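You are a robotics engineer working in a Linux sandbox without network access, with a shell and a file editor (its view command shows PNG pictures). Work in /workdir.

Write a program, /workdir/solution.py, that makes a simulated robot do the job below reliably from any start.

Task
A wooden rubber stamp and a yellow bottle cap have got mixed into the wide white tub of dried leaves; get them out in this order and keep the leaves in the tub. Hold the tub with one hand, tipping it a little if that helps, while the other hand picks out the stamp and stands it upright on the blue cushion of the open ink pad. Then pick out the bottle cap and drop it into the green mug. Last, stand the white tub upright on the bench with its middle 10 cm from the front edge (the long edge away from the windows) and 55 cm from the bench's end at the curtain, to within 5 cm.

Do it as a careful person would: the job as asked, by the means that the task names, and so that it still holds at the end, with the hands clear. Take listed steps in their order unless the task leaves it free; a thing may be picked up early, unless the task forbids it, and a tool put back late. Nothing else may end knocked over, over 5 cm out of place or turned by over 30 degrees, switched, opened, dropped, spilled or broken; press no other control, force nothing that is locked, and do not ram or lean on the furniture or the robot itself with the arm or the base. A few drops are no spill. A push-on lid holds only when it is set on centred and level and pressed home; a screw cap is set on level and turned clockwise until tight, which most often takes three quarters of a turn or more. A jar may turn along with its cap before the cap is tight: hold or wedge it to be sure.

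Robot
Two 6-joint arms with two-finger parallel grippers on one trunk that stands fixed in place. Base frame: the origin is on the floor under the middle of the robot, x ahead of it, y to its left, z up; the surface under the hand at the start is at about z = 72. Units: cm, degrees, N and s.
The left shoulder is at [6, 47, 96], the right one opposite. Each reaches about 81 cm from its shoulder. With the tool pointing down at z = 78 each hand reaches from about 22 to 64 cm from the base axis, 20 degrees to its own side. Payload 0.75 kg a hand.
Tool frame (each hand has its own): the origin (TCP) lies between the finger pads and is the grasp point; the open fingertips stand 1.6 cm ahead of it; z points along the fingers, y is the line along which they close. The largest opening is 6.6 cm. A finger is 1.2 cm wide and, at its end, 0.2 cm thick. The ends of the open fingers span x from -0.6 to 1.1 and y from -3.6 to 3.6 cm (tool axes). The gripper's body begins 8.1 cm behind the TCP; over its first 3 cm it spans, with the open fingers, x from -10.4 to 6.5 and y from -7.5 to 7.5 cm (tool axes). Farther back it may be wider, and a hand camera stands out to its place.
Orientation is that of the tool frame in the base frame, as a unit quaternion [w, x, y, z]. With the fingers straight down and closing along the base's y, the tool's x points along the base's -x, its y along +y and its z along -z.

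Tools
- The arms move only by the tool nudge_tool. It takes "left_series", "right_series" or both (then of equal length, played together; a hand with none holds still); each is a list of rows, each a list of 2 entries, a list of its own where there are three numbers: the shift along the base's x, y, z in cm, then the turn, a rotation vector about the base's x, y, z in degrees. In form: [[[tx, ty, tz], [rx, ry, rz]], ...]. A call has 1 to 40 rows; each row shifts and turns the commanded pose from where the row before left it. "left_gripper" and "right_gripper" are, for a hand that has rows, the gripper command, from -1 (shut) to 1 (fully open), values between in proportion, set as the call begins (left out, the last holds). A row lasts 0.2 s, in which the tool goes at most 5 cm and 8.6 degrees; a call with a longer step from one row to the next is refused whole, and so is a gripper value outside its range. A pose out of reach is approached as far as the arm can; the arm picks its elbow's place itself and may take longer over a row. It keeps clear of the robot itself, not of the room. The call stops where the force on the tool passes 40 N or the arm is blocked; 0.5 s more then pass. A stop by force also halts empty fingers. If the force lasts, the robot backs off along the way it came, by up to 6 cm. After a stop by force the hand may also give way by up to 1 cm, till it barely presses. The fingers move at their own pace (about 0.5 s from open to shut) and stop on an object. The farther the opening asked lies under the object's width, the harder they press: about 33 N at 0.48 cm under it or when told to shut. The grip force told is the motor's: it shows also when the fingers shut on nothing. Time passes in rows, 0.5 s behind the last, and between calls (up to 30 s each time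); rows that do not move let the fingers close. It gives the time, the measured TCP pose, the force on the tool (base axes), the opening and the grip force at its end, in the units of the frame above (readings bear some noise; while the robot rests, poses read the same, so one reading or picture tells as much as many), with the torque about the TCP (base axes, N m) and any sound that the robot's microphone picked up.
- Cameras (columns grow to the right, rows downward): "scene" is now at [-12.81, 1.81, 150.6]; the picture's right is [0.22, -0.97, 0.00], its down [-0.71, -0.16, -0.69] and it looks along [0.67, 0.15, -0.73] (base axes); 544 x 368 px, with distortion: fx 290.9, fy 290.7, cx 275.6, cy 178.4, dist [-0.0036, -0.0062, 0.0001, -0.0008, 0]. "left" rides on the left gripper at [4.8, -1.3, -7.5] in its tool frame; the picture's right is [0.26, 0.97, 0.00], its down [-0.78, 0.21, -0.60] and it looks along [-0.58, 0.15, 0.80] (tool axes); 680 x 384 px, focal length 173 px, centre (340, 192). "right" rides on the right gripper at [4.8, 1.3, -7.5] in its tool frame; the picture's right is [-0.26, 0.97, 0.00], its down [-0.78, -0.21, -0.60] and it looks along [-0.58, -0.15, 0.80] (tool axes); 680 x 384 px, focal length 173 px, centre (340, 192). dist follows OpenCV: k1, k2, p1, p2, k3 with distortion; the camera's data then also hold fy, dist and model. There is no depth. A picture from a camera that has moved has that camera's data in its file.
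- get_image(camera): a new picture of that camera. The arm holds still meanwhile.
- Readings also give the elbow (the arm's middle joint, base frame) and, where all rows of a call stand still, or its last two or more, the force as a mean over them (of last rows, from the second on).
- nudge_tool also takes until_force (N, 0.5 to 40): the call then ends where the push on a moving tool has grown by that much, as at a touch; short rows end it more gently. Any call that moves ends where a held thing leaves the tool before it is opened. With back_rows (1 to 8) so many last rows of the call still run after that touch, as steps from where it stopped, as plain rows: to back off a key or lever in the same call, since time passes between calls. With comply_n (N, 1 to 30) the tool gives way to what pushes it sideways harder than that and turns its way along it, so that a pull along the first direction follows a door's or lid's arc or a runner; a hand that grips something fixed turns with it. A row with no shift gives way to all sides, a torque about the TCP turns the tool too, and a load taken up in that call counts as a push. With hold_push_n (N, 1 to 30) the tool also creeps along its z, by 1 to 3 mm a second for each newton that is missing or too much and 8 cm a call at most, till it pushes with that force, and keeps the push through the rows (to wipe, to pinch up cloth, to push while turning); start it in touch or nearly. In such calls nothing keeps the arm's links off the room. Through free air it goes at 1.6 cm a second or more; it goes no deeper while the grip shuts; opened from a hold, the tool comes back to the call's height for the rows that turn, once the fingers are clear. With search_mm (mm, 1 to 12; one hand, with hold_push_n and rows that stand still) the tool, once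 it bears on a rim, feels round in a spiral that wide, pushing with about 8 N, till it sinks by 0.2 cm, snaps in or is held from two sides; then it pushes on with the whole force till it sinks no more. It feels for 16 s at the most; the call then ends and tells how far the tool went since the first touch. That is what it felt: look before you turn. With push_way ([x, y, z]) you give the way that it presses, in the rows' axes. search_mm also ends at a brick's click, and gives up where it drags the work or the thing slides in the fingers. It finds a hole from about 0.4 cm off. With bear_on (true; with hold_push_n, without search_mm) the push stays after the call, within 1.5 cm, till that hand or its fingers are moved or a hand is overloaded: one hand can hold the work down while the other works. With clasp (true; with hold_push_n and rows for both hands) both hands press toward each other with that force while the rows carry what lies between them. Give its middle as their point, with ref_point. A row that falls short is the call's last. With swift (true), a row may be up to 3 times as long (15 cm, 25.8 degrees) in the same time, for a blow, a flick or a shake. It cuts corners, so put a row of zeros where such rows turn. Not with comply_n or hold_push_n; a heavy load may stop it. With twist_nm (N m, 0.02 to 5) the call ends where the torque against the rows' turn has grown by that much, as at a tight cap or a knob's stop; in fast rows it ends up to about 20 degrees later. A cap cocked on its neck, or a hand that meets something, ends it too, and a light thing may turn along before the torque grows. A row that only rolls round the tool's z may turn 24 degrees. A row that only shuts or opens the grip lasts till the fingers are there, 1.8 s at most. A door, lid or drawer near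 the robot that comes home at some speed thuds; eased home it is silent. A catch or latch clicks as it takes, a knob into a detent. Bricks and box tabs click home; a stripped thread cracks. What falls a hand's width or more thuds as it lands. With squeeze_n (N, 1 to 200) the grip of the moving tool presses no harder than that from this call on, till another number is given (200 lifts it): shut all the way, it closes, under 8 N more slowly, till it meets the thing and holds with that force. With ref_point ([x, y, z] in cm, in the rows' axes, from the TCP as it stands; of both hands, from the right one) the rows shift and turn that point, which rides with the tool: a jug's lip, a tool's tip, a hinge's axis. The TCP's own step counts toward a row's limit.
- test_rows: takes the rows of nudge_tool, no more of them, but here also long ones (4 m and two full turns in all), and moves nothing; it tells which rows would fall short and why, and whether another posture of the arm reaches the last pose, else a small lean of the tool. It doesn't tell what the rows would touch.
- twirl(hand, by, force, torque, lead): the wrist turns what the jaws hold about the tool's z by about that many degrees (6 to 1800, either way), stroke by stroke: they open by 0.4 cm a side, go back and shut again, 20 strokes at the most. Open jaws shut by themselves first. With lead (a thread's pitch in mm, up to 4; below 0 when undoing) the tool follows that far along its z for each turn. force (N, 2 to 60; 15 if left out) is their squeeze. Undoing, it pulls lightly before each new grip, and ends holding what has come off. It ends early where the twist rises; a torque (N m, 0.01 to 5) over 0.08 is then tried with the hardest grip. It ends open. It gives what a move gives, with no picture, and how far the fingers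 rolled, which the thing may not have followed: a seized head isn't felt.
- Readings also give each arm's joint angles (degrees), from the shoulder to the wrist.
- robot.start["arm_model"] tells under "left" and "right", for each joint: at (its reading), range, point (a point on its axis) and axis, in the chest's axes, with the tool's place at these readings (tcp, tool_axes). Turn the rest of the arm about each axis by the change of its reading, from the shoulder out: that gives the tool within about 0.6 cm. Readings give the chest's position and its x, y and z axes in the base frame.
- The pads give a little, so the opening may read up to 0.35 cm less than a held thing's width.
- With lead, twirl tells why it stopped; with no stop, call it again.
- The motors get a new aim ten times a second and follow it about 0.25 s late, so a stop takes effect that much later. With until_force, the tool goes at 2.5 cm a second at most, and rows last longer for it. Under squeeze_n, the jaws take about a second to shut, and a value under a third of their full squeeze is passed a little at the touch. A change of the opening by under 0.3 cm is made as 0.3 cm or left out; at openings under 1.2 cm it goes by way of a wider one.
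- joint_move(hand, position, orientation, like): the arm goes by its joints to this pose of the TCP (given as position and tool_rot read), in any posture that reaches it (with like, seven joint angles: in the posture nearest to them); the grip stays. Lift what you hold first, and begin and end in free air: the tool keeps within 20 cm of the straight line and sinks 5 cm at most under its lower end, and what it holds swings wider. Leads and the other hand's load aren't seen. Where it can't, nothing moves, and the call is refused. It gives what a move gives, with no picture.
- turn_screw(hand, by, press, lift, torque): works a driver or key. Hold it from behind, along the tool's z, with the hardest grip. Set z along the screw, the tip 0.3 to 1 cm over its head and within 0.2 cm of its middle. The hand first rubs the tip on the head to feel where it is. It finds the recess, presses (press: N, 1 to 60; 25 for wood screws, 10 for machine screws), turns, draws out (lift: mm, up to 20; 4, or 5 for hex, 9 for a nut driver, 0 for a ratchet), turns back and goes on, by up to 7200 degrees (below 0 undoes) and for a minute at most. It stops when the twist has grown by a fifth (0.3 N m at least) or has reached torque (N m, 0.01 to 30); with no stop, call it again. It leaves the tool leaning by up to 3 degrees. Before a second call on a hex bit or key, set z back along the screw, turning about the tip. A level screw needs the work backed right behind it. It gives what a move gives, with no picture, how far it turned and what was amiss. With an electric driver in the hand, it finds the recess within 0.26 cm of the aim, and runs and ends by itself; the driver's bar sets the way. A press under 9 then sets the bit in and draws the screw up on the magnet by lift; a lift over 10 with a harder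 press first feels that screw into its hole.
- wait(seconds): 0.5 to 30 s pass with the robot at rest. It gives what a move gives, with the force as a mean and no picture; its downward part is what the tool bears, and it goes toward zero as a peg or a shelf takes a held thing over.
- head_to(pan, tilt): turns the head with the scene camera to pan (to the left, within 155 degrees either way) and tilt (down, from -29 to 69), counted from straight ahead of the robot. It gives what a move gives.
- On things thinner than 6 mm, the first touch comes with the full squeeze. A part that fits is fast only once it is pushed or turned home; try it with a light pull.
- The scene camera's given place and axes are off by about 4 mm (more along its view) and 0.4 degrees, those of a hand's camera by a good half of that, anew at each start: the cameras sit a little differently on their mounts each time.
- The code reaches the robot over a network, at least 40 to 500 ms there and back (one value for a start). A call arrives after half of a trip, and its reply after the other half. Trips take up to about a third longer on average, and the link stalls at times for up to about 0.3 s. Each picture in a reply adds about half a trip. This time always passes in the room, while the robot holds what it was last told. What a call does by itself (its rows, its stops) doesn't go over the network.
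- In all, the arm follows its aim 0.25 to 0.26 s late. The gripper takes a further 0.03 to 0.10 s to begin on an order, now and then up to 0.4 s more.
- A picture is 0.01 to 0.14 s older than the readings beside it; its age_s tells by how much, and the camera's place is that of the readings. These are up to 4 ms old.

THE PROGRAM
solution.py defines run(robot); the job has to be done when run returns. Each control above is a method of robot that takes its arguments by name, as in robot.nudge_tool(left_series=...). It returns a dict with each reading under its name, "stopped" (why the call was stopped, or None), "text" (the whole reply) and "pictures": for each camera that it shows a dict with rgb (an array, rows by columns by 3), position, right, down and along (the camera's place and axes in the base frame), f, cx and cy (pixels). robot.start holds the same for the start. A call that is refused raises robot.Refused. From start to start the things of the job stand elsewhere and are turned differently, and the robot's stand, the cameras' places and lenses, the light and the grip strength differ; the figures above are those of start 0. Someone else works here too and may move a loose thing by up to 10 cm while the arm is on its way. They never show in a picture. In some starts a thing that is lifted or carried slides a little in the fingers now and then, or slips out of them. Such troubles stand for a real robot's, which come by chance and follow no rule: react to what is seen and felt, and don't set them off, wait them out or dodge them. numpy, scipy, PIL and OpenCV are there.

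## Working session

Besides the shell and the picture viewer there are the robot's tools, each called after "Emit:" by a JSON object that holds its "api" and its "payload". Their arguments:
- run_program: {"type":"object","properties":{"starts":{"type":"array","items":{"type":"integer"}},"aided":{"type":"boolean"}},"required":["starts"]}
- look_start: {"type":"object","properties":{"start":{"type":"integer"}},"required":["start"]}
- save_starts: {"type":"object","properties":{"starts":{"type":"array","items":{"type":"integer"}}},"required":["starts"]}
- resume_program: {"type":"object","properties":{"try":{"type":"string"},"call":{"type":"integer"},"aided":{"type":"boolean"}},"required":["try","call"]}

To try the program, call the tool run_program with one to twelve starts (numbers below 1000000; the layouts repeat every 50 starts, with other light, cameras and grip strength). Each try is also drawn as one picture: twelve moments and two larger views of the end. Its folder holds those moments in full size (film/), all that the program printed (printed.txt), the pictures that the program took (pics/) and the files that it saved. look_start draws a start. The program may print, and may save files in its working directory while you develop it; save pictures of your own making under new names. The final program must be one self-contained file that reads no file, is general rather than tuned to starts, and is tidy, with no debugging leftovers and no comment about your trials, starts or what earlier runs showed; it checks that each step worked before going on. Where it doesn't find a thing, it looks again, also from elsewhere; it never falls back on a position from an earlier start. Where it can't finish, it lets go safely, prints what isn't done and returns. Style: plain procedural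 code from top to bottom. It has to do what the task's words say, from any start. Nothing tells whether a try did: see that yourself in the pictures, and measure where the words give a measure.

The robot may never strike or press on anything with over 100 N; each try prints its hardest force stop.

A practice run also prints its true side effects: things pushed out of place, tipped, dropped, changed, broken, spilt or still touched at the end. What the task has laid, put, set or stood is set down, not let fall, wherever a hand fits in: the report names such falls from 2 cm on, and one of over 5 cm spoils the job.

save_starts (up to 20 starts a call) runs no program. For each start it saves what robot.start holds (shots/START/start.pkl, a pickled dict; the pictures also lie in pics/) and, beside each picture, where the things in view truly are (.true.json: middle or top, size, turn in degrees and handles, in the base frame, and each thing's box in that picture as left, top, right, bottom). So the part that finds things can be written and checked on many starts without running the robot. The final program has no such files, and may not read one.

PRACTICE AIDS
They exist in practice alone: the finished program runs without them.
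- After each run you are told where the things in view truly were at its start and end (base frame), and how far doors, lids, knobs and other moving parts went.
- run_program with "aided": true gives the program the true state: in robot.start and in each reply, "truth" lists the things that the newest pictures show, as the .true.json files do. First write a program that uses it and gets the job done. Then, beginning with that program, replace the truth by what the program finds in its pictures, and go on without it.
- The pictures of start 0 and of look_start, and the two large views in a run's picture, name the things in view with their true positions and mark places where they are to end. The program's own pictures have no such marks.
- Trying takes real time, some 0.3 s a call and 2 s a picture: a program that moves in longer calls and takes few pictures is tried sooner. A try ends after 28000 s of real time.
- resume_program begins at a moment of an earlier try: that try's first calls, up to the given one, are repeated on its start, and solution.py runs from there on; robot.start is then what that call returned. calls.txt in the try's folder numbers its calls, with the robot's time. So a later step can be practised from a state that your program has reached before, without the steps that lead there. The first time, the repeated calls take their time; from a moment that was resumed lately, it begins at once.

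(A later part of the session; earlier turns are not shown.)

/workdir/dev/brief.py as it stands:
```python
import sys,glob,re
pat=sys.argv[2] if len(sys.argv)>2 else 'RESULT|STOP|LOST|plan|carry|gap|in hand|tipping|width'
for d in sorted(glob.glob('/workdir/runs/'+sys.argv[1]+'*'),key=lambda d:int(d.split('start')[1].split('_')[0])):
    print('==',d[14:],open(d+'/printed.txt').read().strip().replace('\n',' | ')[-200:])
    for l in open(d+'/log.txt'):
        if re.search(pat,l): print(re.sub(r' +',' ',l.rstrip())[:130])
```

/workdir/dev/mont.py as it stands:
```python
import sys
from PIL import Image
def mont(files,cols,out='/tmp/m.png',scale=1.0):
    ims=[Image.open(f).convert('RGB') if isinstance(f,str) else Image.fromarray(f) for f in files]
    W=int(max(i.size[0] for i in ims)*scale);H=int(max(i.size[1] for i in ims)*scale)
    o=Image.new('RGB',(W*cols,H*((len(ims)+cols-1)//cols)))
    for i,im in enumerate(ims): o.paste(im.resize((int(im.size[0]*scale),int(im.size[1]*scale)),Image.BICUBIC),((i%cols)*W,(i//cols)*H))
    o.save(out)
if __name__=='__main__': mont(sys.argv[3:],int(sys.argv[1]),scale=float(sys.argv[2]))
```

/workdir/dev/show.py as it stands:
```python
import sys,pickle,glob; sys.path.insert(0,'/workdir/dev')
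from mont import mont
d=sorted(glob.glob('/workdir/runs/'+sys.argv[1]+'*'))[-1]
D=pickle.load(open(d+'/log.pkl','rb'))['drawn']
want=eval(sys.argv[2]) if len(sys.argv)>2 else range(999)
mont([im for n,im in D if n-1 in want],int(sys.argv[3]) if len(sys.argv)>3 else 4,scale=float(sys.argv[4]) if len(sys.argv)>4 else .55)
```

```bash
cd /workdir; python dev/brief.py 017_start4 "RESULT|STOP|LOST|plan|carry|gap|in hand|tipping|width|upright|refit|pinch| 0 ->"; python dev/brief.py 017_start6 "RESULT|STOP|LOST|plan|carry|gap|tipping|upright|refit|pinch| 0 ->"
```

```text
== 017_start4 Not done: the cap was not found | time 348.7 pictures 49
 19.4 upright stamp [40.5 0.67 78.6] from spot [1.13 0.04] 88.5 share 0.97 score 813.7
 19.4 plan stamp 0.78 [167.7 44.4 14.4 0.77 -2.28 -157.2 -36.2 0.29 0.00 0.00]
 46.0 pinch [-157.2 -36.2 0.29] off [0.22 -0.02 0.09]
 48.6 fingers right 0 -> 0.32 10.9 None
 49.9 fingers right 0 -> 0.32 11.0 None
 57.6 refit stamp [-1.00 -0.04 -0.17] share 0.58
 57.6 replan stamp 0.99 [156.4 39.6 5.05 0.57 0.05 -185.0 -7.88 0.31 0.00 0.00]
 62.8 refit stamp [0.61 -0.26 -0.11] share 0.56
 66.0 gap 1.09 off [-0.16 -0.01 -0.10]
 68.1 fingers left 0 -> 2.56 32.8 None
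 70.8 tipping [79.9 30.0 0.00] 0.14
 92.0 in hand [0.46 -0.01 -0.77] [0.45 4.70 -7.25] 0.96 width 2.52
 96.2 in hand [0.03 -0.06 0.09] [1.74 2.44 -0.41] 0.85 width 2.52
105.2 upright stamp [33.1 15.1 79.6] from spot [-0.10 -0.61] 85.7 share 0.86 score 682.6
105.2 RESULT stamp [0.62 -0.06 6.20] -0.71 0.86
129.9 upright cap [38.7 -1.77 73.7] from spot [-0.44 -3.00] 0.00 share 0.75 score 252.1
129.9 plan cap 20.4 [-40.0 0.00 0.72 -33.6 52.4 0.32 0.00 0.00 0.00]
129.9 plan moved cap 2.71 [-0.00 26.5 0.96 -14.4 -49.3 0.41 -3.56 -2.31 122.2]
129.9 carry hand=right grip=[-154.9 9.44 0.95] end=[35.6 -1.03] yaw=122.3 bow=-0.56 price=0.02
150.6 pinch [-154.9 9.44 0.95] off [-0.00 0.13 0.05]
153.9 fingers right 0 -> 0.28 8.10 None
155.2 fingers right 0 -> 0.20 32.6 None
171.2 width 0.22
188.5 upright cap [38.3 0.15 73.7] from spot [2.58 1.32] 0.00 share 0.79 score 242.8
188.5 plan cap 1.93 [-0.01 24.7 0.69 -17.8 -56.4 0.19 0.00 0.00 0.00]
188.5 plan moved cap 2.00 [8.52 32.1 0.90 -8.27 -54.9 0.13 -0.47 1.71 -13.1]
216.3 pinch [-112.6 -56.4 0.19] off [0.20 -0.07 -0.07]
219.4 fingers left 0 -> 0.50 7.50 None
220.7 fingers left 0 -> 0.44 33.0 None
232.5 refit cap [-2.12 0.62 0.07] share 0.74
232.5 replan cap 6.94 [-40.0 30.1 0.95 -35.7 9.56 0.23 0.00 0.00 0.00]
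236.8 refit cap [-0.02 0.10 0.08] share 0.72
242.6 gap 0.52 off [1.00 0.69 -0.17]
244.9 fingers right 0 -> 2.44 16.0 None
248.1 STOPPED right stopped in row 8 (right hand): the held thing left the tool; the commanded pose is now the measured one [-1.80
248.1 LOST right
262.1 RESULT cap in mug 0.00
266.3 upright cap [33.8 -0.06 73.7] from spot [-1.78 1.66] 0.00 share 0.73 score 220.6
266.3 plan cap 3.57 [-3.38 22.6 0.96 -16.3 -47.6 0.38 0.00 0.00 0.00]
290.3 pinch [-1.21 -47.6 0.38] off [0.07 0.11 0.20]
293.8 fingers left 0 -> 0.58 7.50 None
295.1 fingers left 0 -> 0.52 32.9 None
305.3 refit cap [0.71 -0.48 0.07] share 0.83
305.3 replan cap 1.87 [2.06 20.9 0.76 -9.13 8.87 0.42 0.00 0.00 0.00]
309.7 refit cap [0.05 -0.09 0.09] share 0.83
313.9 gap 0.62 off [0.17 -0.10 -0.02]
316.0 fingers right 0 -> 3.14 13.0 None
344.6 RESULT cap in mug 0.09
348.7 upright cap [33.0 1.42 73.7] from spot [-2.93 2.88] 0.00 share 0.00 score -216.6
== 017_start6 Not done: the cap could not be taken | time 566.5 pictures 74
 23.8 upright stamp [50.8 -3.16 78.6] from spot [1.06 0.16] -86.7 share 0.94 score 787.7
 23.8 plan stamp 10.0 [37.3 37.6 27.2 0.88 8.57 -132.8 -26.4 0.85 0.00 0.00]
 23.8 plan moved stamp 0.80 [-37.6 34.3 14.6 0.55 -0.41 -103.8 42.0 0.31 -11.1 7.99]
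 23.8 carry hand=right grip=[-150.0 -1.06 0.16] end=[38.6 4.67] yaw=0.01 bow=-0.14 price=0.00
 53.5 pinch [-150.0 -1.06 0.16] off [-0.03 0.12 0.16]
 56.5 fingers right 0 -> 0.38 7.80 None
 57.5 fingers right 0 -> 0.32 33.3 None
 80.1 upright stamp [40.0 4.37 78.6] from spot [1.28 -0.04] 89.4 share 0.74 score 506.4
 80.1 plan stamp 0.83 [154.7 35.7 16.2 0.36 -2.10 -167.6 -49.1 0.74 0.00 0.00]
102.0 pinch [-167.6 -49.1 0.74] off [-0.16 -0.05 0.06]
104.5 fingers right 0 -> 0.54 4.10 None
105.5 fingers right 0 -> 0.54 4.90 None
113.2 refit stamp [-0.23 -0.18 -0.12] share 0.64
113.2 replan stamp 0.47 [156.8 35.9 18.5 0.15 -1.74 -209.2 52.2 0.87 0.00 0.00]
117.6 refit stamp [-0.08 -0.22 -0.09] share 0.66
120.2 gap 1.80 off [-0.22 -0.02 0.12]
122.0 fingers left 0 -> 2.59 32.6 None
124.5 tipping [64.7 17.5 0.18] 0.04
156.2 upright stamp [47.0 21.1 79.6] from spot [0.57 -0.29] -44.1 share 0.85 score 714.9
156.2 RESULT stamp [-0.61 -0.19 6.20] 0.60 0.85
182.0 upright cap [36.5 4.79 73.7] from spot [-2.17 -0.02] 0.00 share 0.74 score 232.4
182.0 plan cap 51.9 [-40.0 19.3 0.79 -34.9 55.1 0.82 0.00 0.00 0.00]
182.0 plan moved cap 2.17 [0.00 32.9 0.94 34.9 41.2 0.05 -0.28 -2.00 -96.4]
182.0 carry hand=left grip=[-151.7 1.36 0.93] end=[38.3 2.80] yaw=-96.5 bow=0.40 price=0.00
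208.4 pinch [-151.7 1.36 0.93] off [-0.03 0.08 0.01]
210.7 fingers left 0 -> 0.49 7.40 None
211.7 fingers left 0 -> 0.49 7.10 None
243.5 upright cap [38.7 3.58 73.7] from spot [0.25 1.08] 0.00 share 0.75 score 221.7
243.5 plan cap 2.40 [-34.8 24.5 0.80 -65.8 -49.4 0.00 0.00 0.00 0.00]
243.5 plan moved cap 2.10 [-29.8 26.8 0.55 16.7 39.3 0.52 0.06 0.43 26.8]
267.5 pinch [108.0 -49.4 0.00] off [0.21 -0.00 -0.08]
270.3 fingers left 0 -> 0.59 7.10 None
271.4 fingers left 0 -> 0.52 33.4 None
284.6 refit cap [0.90 -2.50 -0.04] share 0.04
296.2 upright cap [38.6 -0.30 73.7] from spot [0.29 -3.00] 0.00 share 0.65 score 190.5
296.2 plan cap 25.9 [29.0 0.00 0.12 -45.0 38.5 0.76 0.00 0.00 0.00]
326.5 pinch [-32.7 38.5 0.76] off [-0.14 -0.03 0.04]
328.9 fingers left 0 -> 0.43 10.7 None
330.1 fingers left 0 -> 0.43 10.3 None
338.5 STOPPED right stopped in row 4 (right hand): the arm was blocked (hand on the other arm); the commanded pose is now the meas
338.5 refit cap [-0.25 -0.46 0.01] share 0.88
338.5 replan cap 25.2 [16.5 0.00 0.36 13.1 -4.06 0.94 0.00 0.00 0.00]
347.0 refit cap [-0.24 0.12 0.50] share 0.83
351.1 gap -1.82 off [-0.94 0.80 -4.03]
354.2 fingers right 0 -> 0.00 25.8 None
377.0 upright cap [36.7 -2.53 73.7] from spot [-0.18 -2.99] 0.00 share 0.79 score 266.5
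377.0 plan cap 17.6 [29.5 0.00 0.22 -45.0 38.0 0.62 0.00 0.00 0.00]
392.5 pinch [-41.8 38.0 0.62] off [0.14 0.08 0.00]
395.4 fingers left 0 -> 0.58 6.40 None
396.5 fingers left 0 -> 0.50 32.9 None
402.9 STOPPED right stopped in row 21 (right hand): the force on the tool passed its limit at 40 N (the readings are from after th
402.9 refit cap [0.37 -0.35 0.02] share 0.88
402.9 replan cap 15.8 [40.0 0.00 0.00 45.0 5.78 0.14 0.00 0.00 0.00]
410.2 refit cap [-0.43 1.32 0.69] share 0.81
412.6 STOPPED right stopped in row 5 (right hand): the arm was blocked; the commanded pose is now the measured one [8.40 6.50 -4.6
427.4 upright cap [37.3 -2.38 73.7] from spot [0.91 -2.95] 0.00 share 0.86 score 319.3
427.4 plan cap 18.0 [26.8 0.00 0.11 -45.0 41.9 0.82 0.00 0.00 0.00]
444.8 pinch [-21.2 41.9 0.82] off [0.06 0.15 -0.05]
447.6 fingers left 0 -> 0.43 8.90 None
448.7 fingers left 0 -> 0.38 33.1 None
457.6 STOPPED right stopped in row 3 (right hand): the arm was blocked (hand on the other arm); the commanded pose is now the meas
457.6 refit cap [0.18 0.17 0.05] share 0.90
457.6 replan cap 18.6 [30.1 0.00 0.01 7.49 -7.43 0.09 0.00 0.00 0.00]
464.2 refit cap [-1.97 1.09 0.78] share 0.72
469.0 gap -0.73 off [-3.59 0.71 -2.90]
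475.1 fingers right 0 -> 3.92 14.5 None
477.0 STOPPED right stopped in row 7 (right hand): the force on the tool passed its limit at 40 N (the readings are from after the
502.3 RESULT cap in mug 0.00
507.1 upright cap [34.4 -2.33 73.7] from spot [0.79 -2.33] 0.00 share 0.76 score 259.8
507.1 plan cap 16.8 [31.2 0.00 0.06 -45.0 44.9 0.75 0.00 0.00 0.00]
527.6 pinch [-19.6 44.9 0.75] off [0.02 0.11 -0.03]
530.6 fingers left 0 -> 0.43 8.40 None
531.6 fingers left 0 -> 0.38 32.7 None
540.0 refit cap [0.11 -0.15 0.08] share 0.71
540.0 replan cap 16.3 [18.5 0.02 0.17 -40.9 2.74 0.66 0.00 0.00 0.00]
545.6 refit cap [-0.02 0.01 0.13] share 0.74
549.9 gap -1.36 off [-0.45 0.70 -3.03]
553.0 fingers right 0 -> 0.00 9.90 None
560.5 STOPPED right stopped in row 5 (right hand): the force on the tool passed its limit at 40 N (the readings are from after the
```

```bash
cd /workdir && grep "pic\|width" runs/017_start6/log.txt | grep -v learn | sed -n 12,40p | cut -c1-100; python dev/show.py 017_start6 "[22,23,24,25,26,27,28,29,30,31,32,33,34,35,36,37,38,39,40,41,42,43,44,45]" 4 0.55
```

```text
145.5    in hand [0.49 -0.11 -0.81] [3.22 5.89 -0.82] 0.95 width 2.59
148.6    in hand [0.12 -0.08 0.17] [0.95 5.05 -0.66] 0.83 width 2.57
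156.2    see left pad pic 20 [0.12 -0.42 0.17] share 0.81
182.0    see right tub pic 22 [-0.06 0.06 -0.10] share 0.99
202.8    see left tub pic 24 [-0.55 -0.67 0.37] share 0.88
206.3    see left tub pic 25 [-0.03 0.02 0.01] share 0.79
225.4    width 0.47
243.5    see right tub pic 29 [-0.38 -0.02 0.10] share 0.89
262.8    see left tub pic 31 [-0.37 0.44 -0.56] share 0.64
265.4    see left tub pic 32 [-0.08 0.07 0.07] share 0.60
284.6    see right tub pic 34 [-0.08 -0.12 0.00] share 0.62
296.2    see right tub pic 36 [-0.04 0.08 0.08] share 0.97
318.5    see left tub pic 38 [-0.79 -0.88 0.01] share 1.00
322.2    see left tub pic 39 [-0.08 0.02 0.02] share 0.90
338.5    see right tub pic 41 [0.30 -0.50 -0.05] share 0.47
347.0    see right tub pic 42 [-0.40 0.61 -0.55] share 0.31
347.0    see right tub pic 42 [-0.40 0.61 -0.55] share 0.31
377.0    see right tub pic 45 [-1.06 -2.04 -0.15] share 0.92
387.6    see left tub pic 47 [0.09 -0.41 0.00] share 1.00
390.4    see left tub pic 48 [-0.24 0.02 0.10] share 0.89
402.9    see right tub pic 50 [-0.28 0.44 -0.15] share 0.49
410.2    see right tub pic 51 [-2.22 1.00 0.68] share 0.38
410.2    see right tub pic 51 [-2.23 0.97 0.70] share 0.38
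427.4    see right tub pic 53 [-0.84 0.36 0.03] share 1.00
439.0    see left tub pic 55 [-0.39 -0.19 0.02] share 0.97
442.8    see left tub pic 56 [-0.04 0.04 -0.06] share 0.81
457.6    see right tub pic 58 [-0.27 0.22 -0.05] share 0.44
464.2    see right tub pic 59 [-2.48 0.27 0.24] share 0.35
464.2    see right tub pic 59 [-2.48 0.27 0.24] share 0.35
```

View /tmp/m.png

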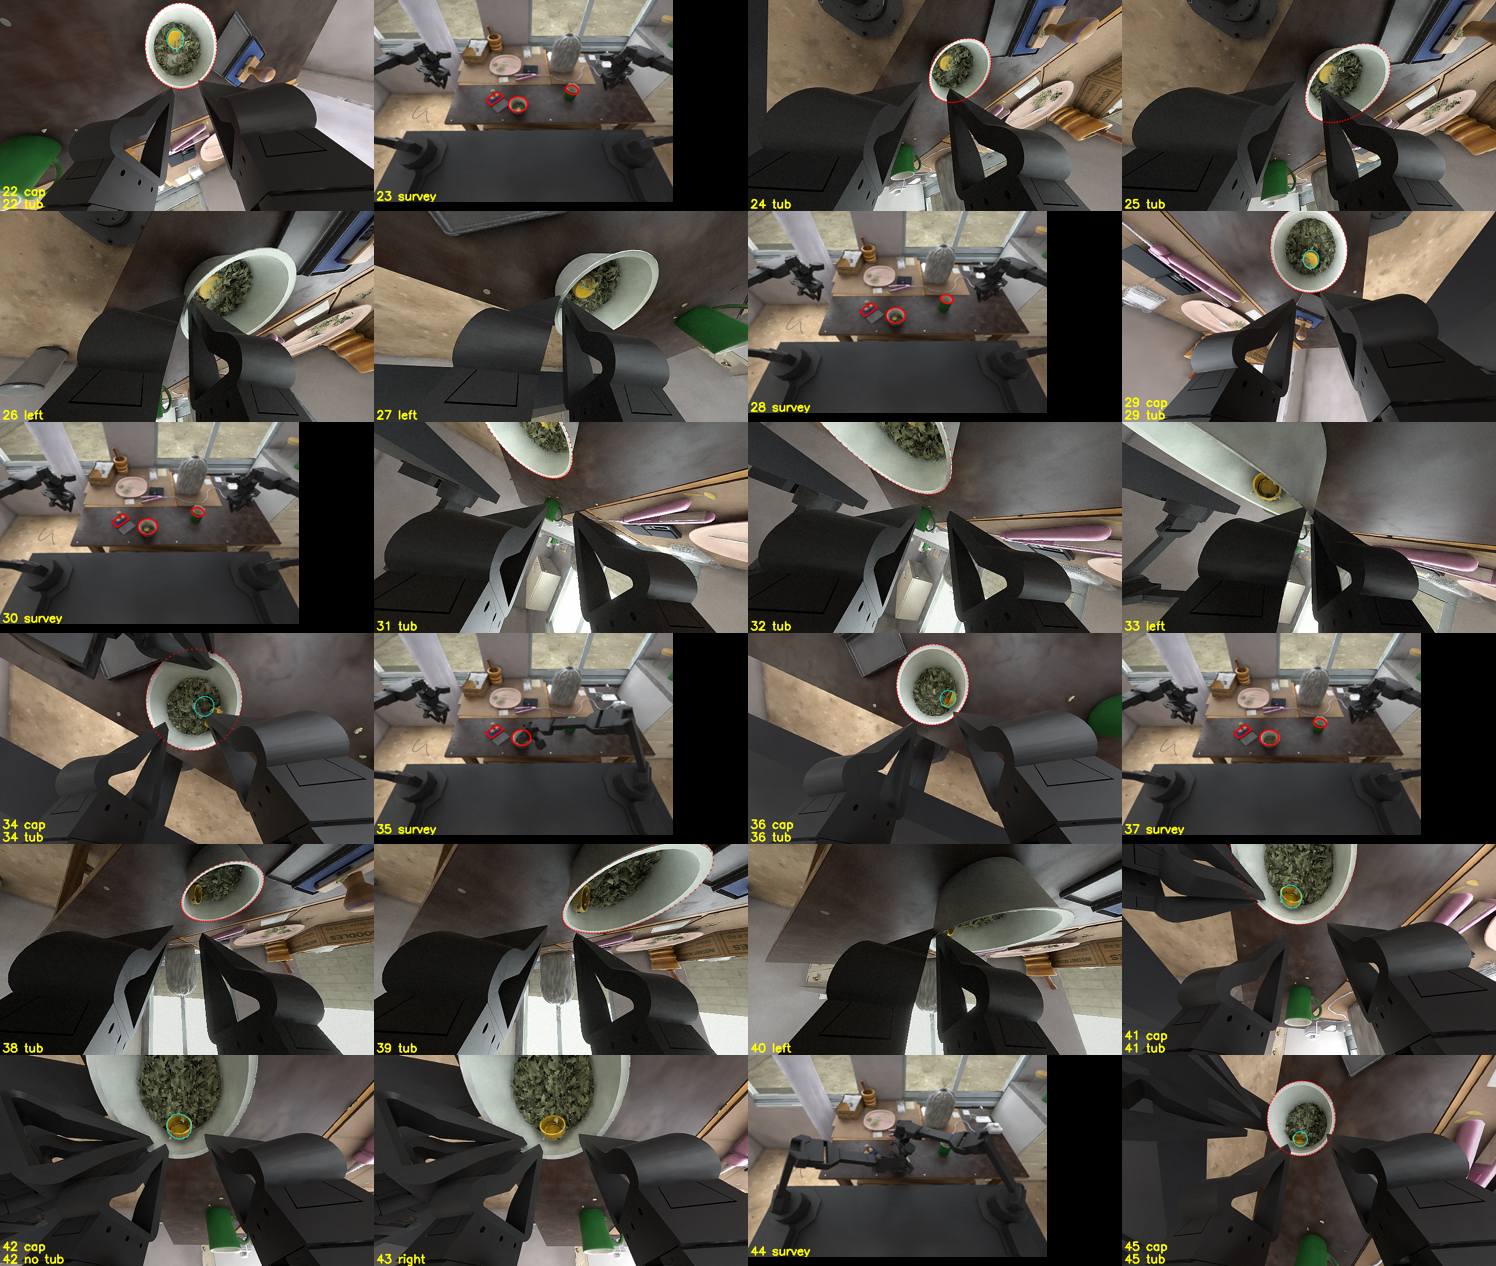

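```bash
cd /workdir && python dev/brief.py "01[57]_start[1235789]" "upright cap|refit cap|plan.* cap|RESULT cap|carry|pinch| 0 ->|LOST|STOP" | awk '/^==/{p=0;print} /upright cap/{p=1} p' | cut -c1-105; grep pic runs/017_start4/log.txt | tail -12 | cut -c1-90;  python dev/show.py 017_start4 "[20,27,31,32,33,34,35,37,41,42,43,44,45,46,47,48]" 4 0.55
```

```text
== 015_start1 time 317.4 pictures 50
159.5 upright cap [34.4 3.37 73.7] from spot [-0.36 -1.13] 0.00 share 0.77 score 258.0
159.5 plan cap 3.11 [-176.8 23.0 0.60 -103.8 43.4 0.78 0.00 0.00 0.00]
159.5 plan moved cap 2.30 [-28.6 27.4 0.92 -53.2 -48.3 0.41 6.93 -10.6 -116.8]
159.5 carry hand=right grip=[-75.5 0.32 0.22] end=[41.7 -6.11] yaw=-116.9 bow=-0.20 price=0.00
181.9 fingers right 0 -> 0.23 32.9 None
213.2 upright cap [40.9 -5.31 73.7] from spot [-0.39 0.93] 0.00 share 0.88 score 317.8
213.2 plan cap 1.77 [0.00 19.3 0.75 49.0 49.1 0.59 0.00 0.00 0.00]
213.2 plan moved cap 1.80 [-30.7 26.2 0.88 -42.7 -47.6 0.41 0.18 -0.66 9.00]
239.6 fingers left 0 -> 0.42 33.0 None
245.6 refit cap [-0.35 0.73 0.12] 0.00 share 0.91
248.7 refit cap [0.06 -0.13 0.07] 0.00 share 0.85
253.8 fingers right 0 -> 3.08 12.4 None
280.2 RESULT cap in mug 0.55
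286.8 carry hand=right grip=[-2.54 0.02 0.54] end=[34.0 -4.28] yaw=-0.10 bow=-0.00 price=0.00
300.5 fingers right 0 -> 0.38 32.9 None
== 015_start2 time 310.8 pictures 55
159.4 upright cap [31.2 6.35 73.7] from spot [-1.92 0.23] 0.00 share 0.92 score 348.4
159.4 plan cap 14.2 [-40.0 34.0 0.67 -29.2 38.0 0.69 0.00 0.00 0.00]
159.4 plan moved cap 0.77 [6.18 22.7 0.90 -8.92 -53.0 0.50 2.59 -9.02 -66.3]
159.4 carry hand=right grip=[-77.9 0.09 0.68] end=[35.7 -2.90] yaw=-66.4 bow=-0.05 price=0.00
174.8 fingers right 0 -> 0.22 30.1 None
202.0 upright cap [35.9 -1.81 73.7] from spot [0.15 1.12] 0.00 share 0.92 score 330.0
202.0 plan cap 1.50 [-0.02 20.4 0.97 49.0 47.2 0.99 0.00 0.00 0.00]
225.9 fingers left 0 -> 0.55 29.9 None
233.3 refit cap [0.22 -1.47 0.07] 0.00 share 0.90
236.4 refit cap [-0.12 0.02 0.01] 0.00 share 0.89
243.1 fingers right 0 -> 3.06 14.5 None
268.4 RESULT cap in mug 0.50
276.7 carry hand=left grip=[-175.1 0.04 0.46] end=[28.3 -5.82] yaw=-0.21 bow=0.02 price=0.00
292.7 fingers left 0 -> 0.20 29.8 None
== 015_start3 time 236.2 pictures 44
100.2 upright cap [37.6 0.89 73.7] from spot [-2.17 -0.50] 0.00 share 0.83 score 295.7
100.2 plan cap 28.9 [-40.0 0.00 0.59 -45.0 55.1 0.22 0.00 0.00 0.00]
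100.2 plan moved cap 0.94 [8.85 22.8 0.96 -8.42 -54.8 0.35 -3.06 -5.30 -89.5]
100.2 carry hand=right grip=[-105.9 0.14 0.15] end=[36.7 -3.92] yaw=-89.5 bow=0.02 price=0.00
118.2 fingers right 0 -> 0.22 21.9 None
144.2 upright cap [36.5 -2.09 73.7] from spot [-0.24 1.65] 0.00 share 0.87 score 296.6
144.2 plan cap 1.26 [11.8 19.2 0.54 -5.08 -55.0 0.47 0.00 0.00 0.00]
164.3 fingers left 0 -> 0.38 22.3 None
169.9 refit cap [-0.39 -0.64 -0.03] 0.00 share 0.82
172.7 refit cap [0.03 -0.01 -0.05] 0.00 share 0.79
178.5 fingers right 0 -> 3.10 13.2 None
199.9 RESULT cap in mug 0.62
205.7 carry hand=right grip=[18.4 0.03 0.65] end=[28.9 -0.16] yaw=-0.20 bow=-0.01 price=0.00
219.7 fingers right 0 -> 0.22 21.6 None
== 017_start5 time 365.8 pictures 49
131.7 upright cap [37.6 1.37 73.7] from spot [-2.29 0.24] 0.00 share 0.73 score 229.6
131.7 plan cap 15.8 [-40.0 27.5 0.90 -15.8 50.4 0.69 0.00 0.00 0.00]
131.7 plan moved cap 1.28 [9.59 23.0 0.75 -8.17 -55.0 0.37 -2.95 -1.53 -144.0]
131.7 carry hand=left grip=[170.5 -8.49 0.03] end=[36.5 0.34] yaw=-137.1 bow=0.50 price=1.00
158.9 pinch [170.5 -8.49 0.03] off [-0.03 0.01 -0.02]
161.4 fingers left 0 -> 0.25 7.70 None
162.5 fingers left 0 -> 0.25 7.00 None
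194.3 upright cap [37.7 1.81 73.7] from spot [0.83 1.62] 0.00 share 0.77 score 226.5
194.3 plan cap 2.92 [22.2 33.6 0.33 11.0 -50.8 0.94 0.00 0.00 0.00]
194.3 plan moved cap 0.51 [4.54 22.5 0.69 -10.5 -55.6 0.22 -0.28 0.12 -28.5]
194.3 carry hand=left grip=[-133.8 -0.40 0.39] end=[36.6 0.29] yaw=-28.5 bow=-0.20 price=0.00
217.9 pinch [-133.8 -0.40 0.39] off [0.16 -0.03 0.17]
220.9 fingers left 0 -> 0.37 6.80 None
222.0 fingers left 0 -> 0.28 30.0 None
245.9 upright cap [38.2 2.08 73.7] from spot [1.49 1.04] 0.00 share 0.78 score 236.6
245.9 plan cap 0.53 [4.74 22.7 0.95 -10.2 -55.0 0.34 0.00 0.00 0.00]
266.4 pinch [-169.4 -55.0 0.34] off [0.16 -0.14 -0.02]
269.4 fingers left 0 -> 0.47 7.30 None
270.5 fingers left 0 -> 0.40 29.5 None
283.0 refit cap [-0.96 -0.29 -0.01] share 0.69
283.0 replan cap 2.47 [-17.2 15.9 0.78 2.30 5.02 0.27 0.00 0.00 0.00]
289.6 refit cap [-0.04 0.11 -0.02] share 0.70
296.4 fingers right 0 -> 3.07 14.3 None
319.0 RESULT cap in mug 0.54
329.3 carry hand=left grip=[-103.4 0.01 0.19] end=[28.0 -0.19] yaw=0.21 bow=-0.01 price=0.00
343.4 pinch [-103.4 0.01 0.19] off [0.11 0.13 0.14]
346.4 fingers left 0 -> 0.25 7.60 None
347.5 fingers left 0 -> 0.19 29.7 None
== 017_start7 time 312.0 pictures 42
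132.8 upright cap [42.7 1.51 73.7] from spot [-2.02 -0.70] 0.00 share 0.89 score 343.7
132.8 plan cap 103.4 [-32.6 0.98 0.72 -40.2 53.8 0.48 0.00 0.00 0.00]
132.8 plan moved cap 1.18 [8.55 23.1 0.91 -2.13 -43.8 0.10 -4.79 -8.00 -102.9]
132.8 carry hand=right grip=[-86.7 11.0 0.32] end=[40.0 -5.86] yaw=-102.6 bow=-1.52 price=0.06
151.4 pinch [-86.7 11.0 0.32] off [-0.00 -0.05 -0.07]
154.6 fingers right 0 -> 0.51 6.10 None
155.8 fingers right 0 -> 0.41 32.3 None
187.0 upright cap [39.3 -3.79 73.7] from spot [-0.68 1.93] 0.00 share 0.95 score 349.2
187.0 plan cap 1.20 [0.00 31.6 0.84 40.4 42.8 0.52 0.00 0.00 0.00]
211.8 pinch [-107.5 42.8 0.52] off [0.05 -0.11 -0.01]
214.9 fingers left 0 -> 0.48 8.00 None
216.1 fingers left 0 -> 0.44 33.1 None
223.2 refit cap [0.33 0.08 0.02] share 0.94
223.2 replan cap 2.02 [7.64 24.1 0.99 -35.6 -6.53 0.26 0.00 0.00 0.00]
227.2 refit cap [-0.07 -0.06 -0.04] share 0.93
234.7 fingers right 0 -> 3.13 12.3 None
262.4 RESULT cap in mug 0.51
268.6 carry hand=right grip=[50.5 0.10 0.64] end=[33.1 0.45] yaw=-0.32 bow=-0.01 price=0.00
288.4 pinch [50.5 0.10 0.64] off [-0.09 -0.02 0.04]
291.5 fingers right 0 -> 0.24 7.70 None
292.7 fingers right 0 -> 0.20 32.8 None
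== 017_start8 time 315.5 pictures 49
119.2 upright cap [42.4 1.68 73.7] from spot [-2.31 -0.38] 0.00 share 0.66 score 192.1
119.2 plan cap 101.5 [-33.6 0.32 0.63 -36.2 53.7 0.06 0.00 0.00 0.00]
119.2 plan moved cap 1.20 [9.78 23.0 0.56 -5.08 -48.6 0.04 -7.55 -8.87 -93.8]
119.2 carry hand=right grip=[-124.8 -0.26 0.32] end=[37.1 -6.81] yaw=-93.8 bow=0.03 price=0.00
132.9 pinch [-124.8 -0.26 0.32] off [0.04 0.16 0.09]
135.5 fingers right 0 -> 0.26 6.90 None
137.0 fingers right 0 -> 0.23 22.1 None
163.2 upright cap [38.0 -6.54 73.7] from spot [1.08 0.06] 0.00 share 0.70 score 196.8
163.2 plan cap 3.05 [102.1 15.1 0.93 160.4 54.2 0.76 0.00 0.00 0.00]
163.2 plan moved cap 1.32 [0.01 19.4 0.69 -11.7 -50.8 0.98 -0.92 -2.64 83.0]
163.2 carry hand=right grip=[-61.6 -0.03 0.97] end=[36.0 -9.23] yaw=83.0 bow=-0.01 price=0.00
181.4 pinch [-61.6 -0.03 0.97] off [-0.08 0.01 0.12]
184.3 fingers right 0 -> 0.26 7.10 None
185.3 fingers right 0 -> 0.23 21.8 None
211.0 upright cap [35.6 -7.89 73.7] from spot [-0.66 1.15] 0.00 share 0.74 score 220.5
211.0 plan cap 1.15 [-0.00 22.0 0.99 45.0 53.3 0.69 0.00 0.00 0.00]
233.4 pinch [176.1 53.3 0.69] off [-0.09 -0.01 0.01]
236.4 fingers left 0 -> 0.46 7.60 None
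237.4 fingers left 0 -> 0.40 22.6 None
243.0 refit cap [0.25 -0.02 0.03] share 0.70
243.0 replan cap 1.67 [9.58 18.6 0.85 -54.8 -7.91 0.34 0.00 0.00 0.00]
246.3 refit cap [-0.09 0.04 -0.02] share 0.66
252.5 fingers right 0 -> 3.10 14.7 None
275.1 RESULT cap in mug 0.34
281.5 carry hand=right grip=[-59.1 0.04 0.59] end=[34.0 0.51] yaw=0.01 bow=-0.01 price=0.00
293.6 pinch [-59.1 0.04 0.59] off [0.02 0.07 -0.08]
296.5 fingers right 0 -> 0.26 7.40 None
297.5 fingers right 0 -> 0.20 21.1 None
== 017_start9 time 392.6 pictures 55
168.7 upright cap [34.9 1.16 73.7] from spot [-2.20 -0.17] 0.00 share 0.89 score 337.5
168.7 plan cap 16.6 [-40.0 26.9 0.98 -18.6 47.9 0.86 0.00 0.00 0.00]
168.7 plan moved cap 1.28 [-0.01 33.3 0.64 17.1 50.0 0.67 -4.75 -0.56 -74.7]
168.7 carry hand=left grip=[161.5 0.45 0.99] end=[32.4 0.75] yaw=-74.6 bow=-0.14 price=0.00
193.8 pinch [161.5 0.45 0.99] off [-0.10 0.19 -0.03]
196.9 fingers left 0 -> 0.28 8.10 None
197.9 fingers left 0 -> 0.22 33.1 None
226.3 upright cap [32.3 1.36 73.7] from spot [-0.34 0.45] 0.00 share 0.91 score 329.9
226.3 plan cap 2.30 [-49.6 20.9 1.00 -0.85 44.2 0.52 0.00 0.00 0.00]
226.3 plan moved cap 1.55 [-180.0 32.9 0.54 -168.7 -43.6 0.18 5.75 -2.15 59.1]
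226.3 carry hand=left grip=[-167.9 0.98 0.69] end=[38.4 -1.25] yaw=59.1 bow=0.09 price=0.00
253.1 pinch [-167.9 0.98 0.69] off [-0.03 0.17 -0.03]
256.0 fingers left 0 -> 0.28 8.10 None
257.0 fingers left 0 -> 0.22 32.5 None
280.2 upright cap [37.8 -1.46 73.7] from spot [-0.37 0.02] 0.00 share 0.91 score 333.5
280.2 plan cap 2.80 [-89.6 17.0 0.84 -39.3 47.4 0.76 0.00 0.00 0.00]
301.4 pinch [-206.6 47.4 0.76] off [0.09 -0.07 0.18]
304.5 fingers left 0 -> 0.40 8.30 None
305.5 fingers left 0 -> 0.34 33.2 None
312.7 refit cap [-0.01 -0.08 0.02] share 0.87
312.7 replan cap 2.71 [-90.7 17.0 0.99 73.9 1.55 0.60 0.00 0.00 0.00]
318.7 refit cap [-0.05 -0.04 0.04] share 0.87
325.2 fingers right 0 -> 3.10 12.8 None
349.3 RESULT cap in mug 0.41
356.7 carry hand=left grip=[131.7 -0.01 0.45] end=[33.1 -7.24] yaw=-0.02 bow=-0.00 price=0.00
372.6 pinch [131.7 -0.01 0.45] off [0.12 0.11 0.10]
375.5 fingers left 0 -> 0.40 7.40 None
376.6 fingers left 0 -> 0.34 32.8 None
213.9    see left tub pic 26 [0.01 -0.07 0.09] share 0.56
232.5    see right tub pic 28 [0.48 -0.50 0.14] share 0.60
236.8    see right tub pic 29 [-0.49 -0.10 0.06] share 0.54
262.1    see right mug pic 33 [1.01 0.73 -0.05] share 0.82
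266.3    see right tub pic 35 [0.12 -0.55 0.09] share 0.83
283.7    see left tub pic 37 [-0.10 -0.99 0.52] share 0.64
288.0    see left tub pic 38 [0.13 0.01 -0.02] share 0.65
305.3    see right tub pic 40 [1.21 0.45 -0.43] share 0.60
309.7    see right tub pic 41 [-0.19 0.26 -0.03] share 0.56
323.9    see right mug pic 44 [-1.11 -0.35 -0.20] share 0.81
344.6    see right mug pic 46 [0.05 -0.00 0.07] share 0.88
348.7    see right tub pic 48 [0.11 -0.16 0.00] share 0.99
```

View /tmp/m.png

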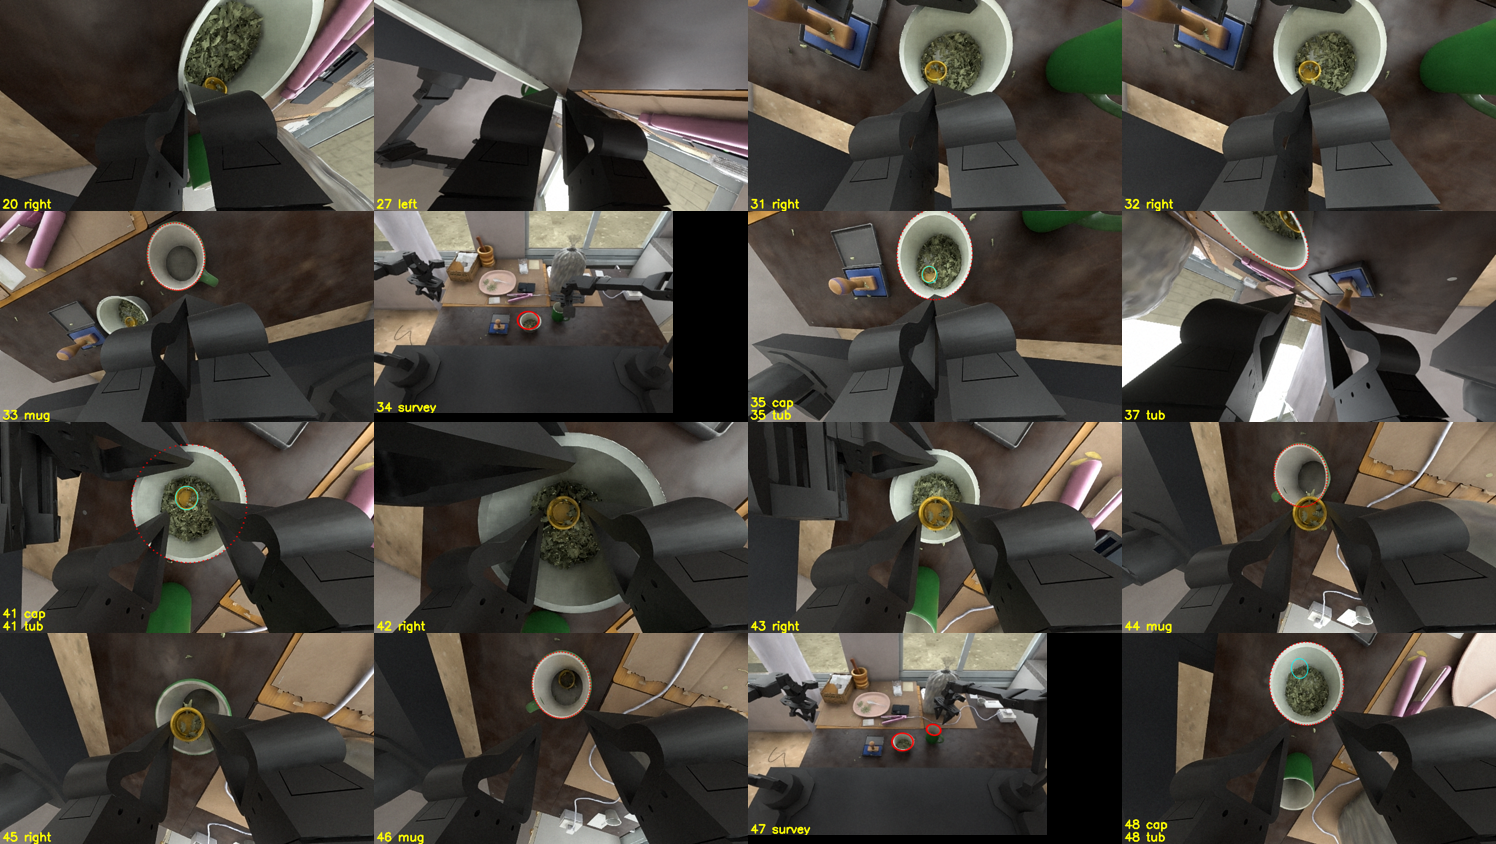

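```bash
cd /workdir; ls; ls runs | tail -30; wc -l src/*.py; cat src/10_geometry.py
```

```text
build.py
dev
pics
runs
shots
solution.py
src
start0
tabulate.py
003_start0
004_start0
005_start1
006_start0
007_start0
007_start6
008_start0
009_start0
010_start0
011_start0
012_start0
013_start0
015_start1
015_start2
015_start3
016_start2
017_start4
017_start5
017_start6
017_start7
017_start8
017_start9
  169 src/10_geometry.py
  258 src/20_vision.py
  309 src/30_planning.py
  123 src/40_motion.py
  200 src/50_looking.py
  260 src/60_task.py
   37 src/70_debug.py
 1356 total
"""Get a rubber stamp and a bottle cap out of a tub of leaves, then stand the tub at its place.

Lengths are in cm and angles in degrees. A pose is a 4 x 4 matrix in the base frame, and most
geometry functions take whole arrays of poses. `job` holds the robot, its last readings and what
has been seen of the things so far.
"""
from types import SimpleNamespace

import cv2
import numpy as np
from scipy.optimize import least_squares
from scipy.spatial.transform import Rotation

# The robot. Joints: waist, shoulder, elbow, forearm roll, wrist pitch, wrist roll.
HANDS = ('left', 'right')
OTHER = {'left': 'right', 'right': 'left'}
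SIDE = {'left': 1, 'right': -1}
SHOULDER = {'left': (6, 47, 96), 'right': (6, -47, 96)}
UPPER_ARM, FOREARM, WRIST_TO_TCP = 30.59, 30.0, 19.97
JOINT_FRICTION = np.array([0.2, 1.3, 0.55, 0.2, 0.2, 0.2])   # how far a joint trails its aim
JOINT_DOUBT = np.array([0.7, 1.2, 1.5, 2.0, 2.5, 2.0])        # how far its reading may be off
FULL_OPENING, TIP = 6.6, 1.6
PLATFORM_FRONT, PLATFORM_TOP = 18.0, 83.3

# The things. Heights are counted from the bench top.
BENCH = 72.0
GOAL_FROM_FRONT, GOAL_FROM_END = 10.0, 55.0
TUB_RADIUS, TUB_HEIGHT, TUB_WALL, TUB_SLOPE, TUB_FLOOR = 5.9, 5.6, 0.5, 12.5, 0.4
MUG_RADIUS, MUG_HEIGHT = 3.9, 9.5
CUSHION_SIZE, CUSHION_HEIGHT = (10.15, 6.35), 1.4
KNOB_RADIUS, KNOB_HEIGHT = 1.6, 6.2
CAP_RADIUS, CAP_HEIGHT = 1.6, 1.3


class Unfinished(Exception):
    """A step could not be done, although it was tried again."""


# ---------------------------------------------------------------------------------- geometry

def over(x):
    return np.maximum(x, 0)


def norm(v):
    return np.sqrt((np.asarray(v) ** 2).sum(-1))


def wrap(angle, period=360):
    return (angle + period / 2) % period - period / 2


def azimuth(v):
    return np.degrees(np.arctan2(v[..., 1], v[..., 0]))


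def shift(x, y, z):
    x, y, z = np.broadcast_arrays(x, y, z)
    pose = np.tile(np.eye(4), x.shape + (1, 1))
    pose[..., :3, 3] = np.stack([x, y, z], -1)
    return pose


def turn(axis, angle):
    angle = np.radians(angle)
    i, j = {'x': (1, 2), 'y': (2, 0), 'z': (0, 1)}[axis]
    pose = np.tile(np.eye(4), np.shape(angle) + (1, 1))
    pose[..., i, i] = pose[..., j, j] = np.cos(angle)
    pose[..., j, i] = np.sin(angle)
    pose[..., i, j] = -np.sin(angle)
    return pose


def twist(x, y, z):
    return turn('z', z) @ turn('y', y) @ turn('x', x)


def place_of(pose):
    return pose[..., :3, 3]


def at(point):
    return shift(*np.moveaxis(np.asarray(point, float), -1, 0))


def yaw_of(pose):
    return azimuth(pose[..., :3, 0])


def tilt_of(pose):
    return np.degrees(np.arccos(np.clip(pose[..., 2, 2], -1, 1)))


def apply(pose, points):
    return points @ np.swapaxes(pose[..., :3, :3], -1, -2) + pose[..., None, :3, 3]


def inverse(pose):
    return np.linalg.inv(pose)


def rotation_between(a, b):
    """The rotation vector, about the base's axes, that turns pose a into pose b."""
    turned = b[..., :3, :3] @ np.swapaxes(a[..., :3, :3], -1, -2)
    return Rotation.from_matrix(turned).as_rotvec(degrees=True)


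def blend(a, b, shares):
    """Poses on the straight way from a to b."""
    poses = at(place_of(a) + np.outer(shares, place_of(b) - place_of(a)))
    turns = Rotation.from_rotvec(np.outer(shares, rotation_between(a, b)), degrees=True)
    poses[:, :3, :3] = turns.as_matrix() @ a[:3, :3]
    return poses


def pointing(heading, tilt, roll=0):
    """A tool tilted from straight down toward a heading; unrolled, its camera is underneath."""
    return turn('z', heading) @ turn('y', 180 - tilt) @ turn('z', roll)


def tool_pose(hand, joints):
    q = np.moveaxis(joints, -1, 0)
    return (at(SHOULDER[hand]) @ turn('z', q[0]) @ turn('y', q[1]) @ shift(0, 0, UPPER_ARM)
            @ turn('y', q[2]) @ shift(0, 0, FOREARM)
            @ turn('z', q[3]) @ turn('y', q[4]) @ turn('z', q[5]) @ shift(0, 0, WRIST_TO_TCP))


def wrist_of(hand, pose):
    """The wrist's place as seen from the shoulder."""
    return place_of(pose) - WRIST_TO_TCP * pose[..., :3, 2] - SHOULDER[hand]


def joints_for(hand, pose):
    wrist = wrist_of(hand, pose)
    reach = np.clip(norm(wrist), 5, UPPER_ARM + FOREARM - 0.01)
    line = np.degrees(np.arccos(wrist[..., 2] / norm(wrist)))
    excess = UPPER_ARM ** 2 - FOREARM ** 2
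    above = np.degrees(np.arccos((reach ** 2 + excess) / (2 * UPPER_ARM * reach)))
    below = np.degrees(np.arccos((reach ** 2 - excess) / (2 * FOREARM * reach)))
    rest = turn('y', -line - below) @ turn('z', -azimuth(wrist)) @ pose
    return np.stack([azimuth(wrist), line - above, above + below, azimuth(rest[..., :3, 2]),
                     tilt_of(rest), 180 - azimuth(rest[..., 2, :3]) % 360], -1)


def minimise(cost, low, high, samples=1200, rounds=14):
    """Random search in a box that closes in on its best finds; gives the best and its cost."""
    rng = np.random.default_rng(0)
    low, high = np.array(low, float), np.array(high, float)
    tried = rng.uniform(low, high, (samples, len(low)))
    costs = cost(*tried.T)
    for k in range(rounds):
        best = np.argsort(costs)[:max(6, int(samples / 20 * 0.78 ** k))]
        noise = rng.normal(size=(samples // 6, len(low))) * (high - low) * 0.1 * 0.78 ** k
        fresh = np.clip(tried[rng.choice(best, len(noise))] + noise, low, high)
        tried, costs = np.vstack([tried[best], fresh]), np.r_[costs[best], cost(*fresh.T)]
    return tried[costs.argmin()], costs.min()


def circle(radius, z=0.0, count=16):
    angles = np.linspace(0, 2 * np.pi, count, endpoint=False)
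    return np.column_stack([radius * np.cos(angles), radius * np.sin(angles), np.full(count, z)])


def box_edges(low, high, spacing=100):
    """Points along the edges of a box."""
    lines = [np.linspace(a, b, int(np.ceil((b - a) / spacing)) + 1) for a, b in zip(low, high)]
    grid = np.stack(np.meshgrid(*lines), -1).reshape(-1, 3)
    return grid[((grid == low) | (grid == high)).sum(1) >= 2]
```

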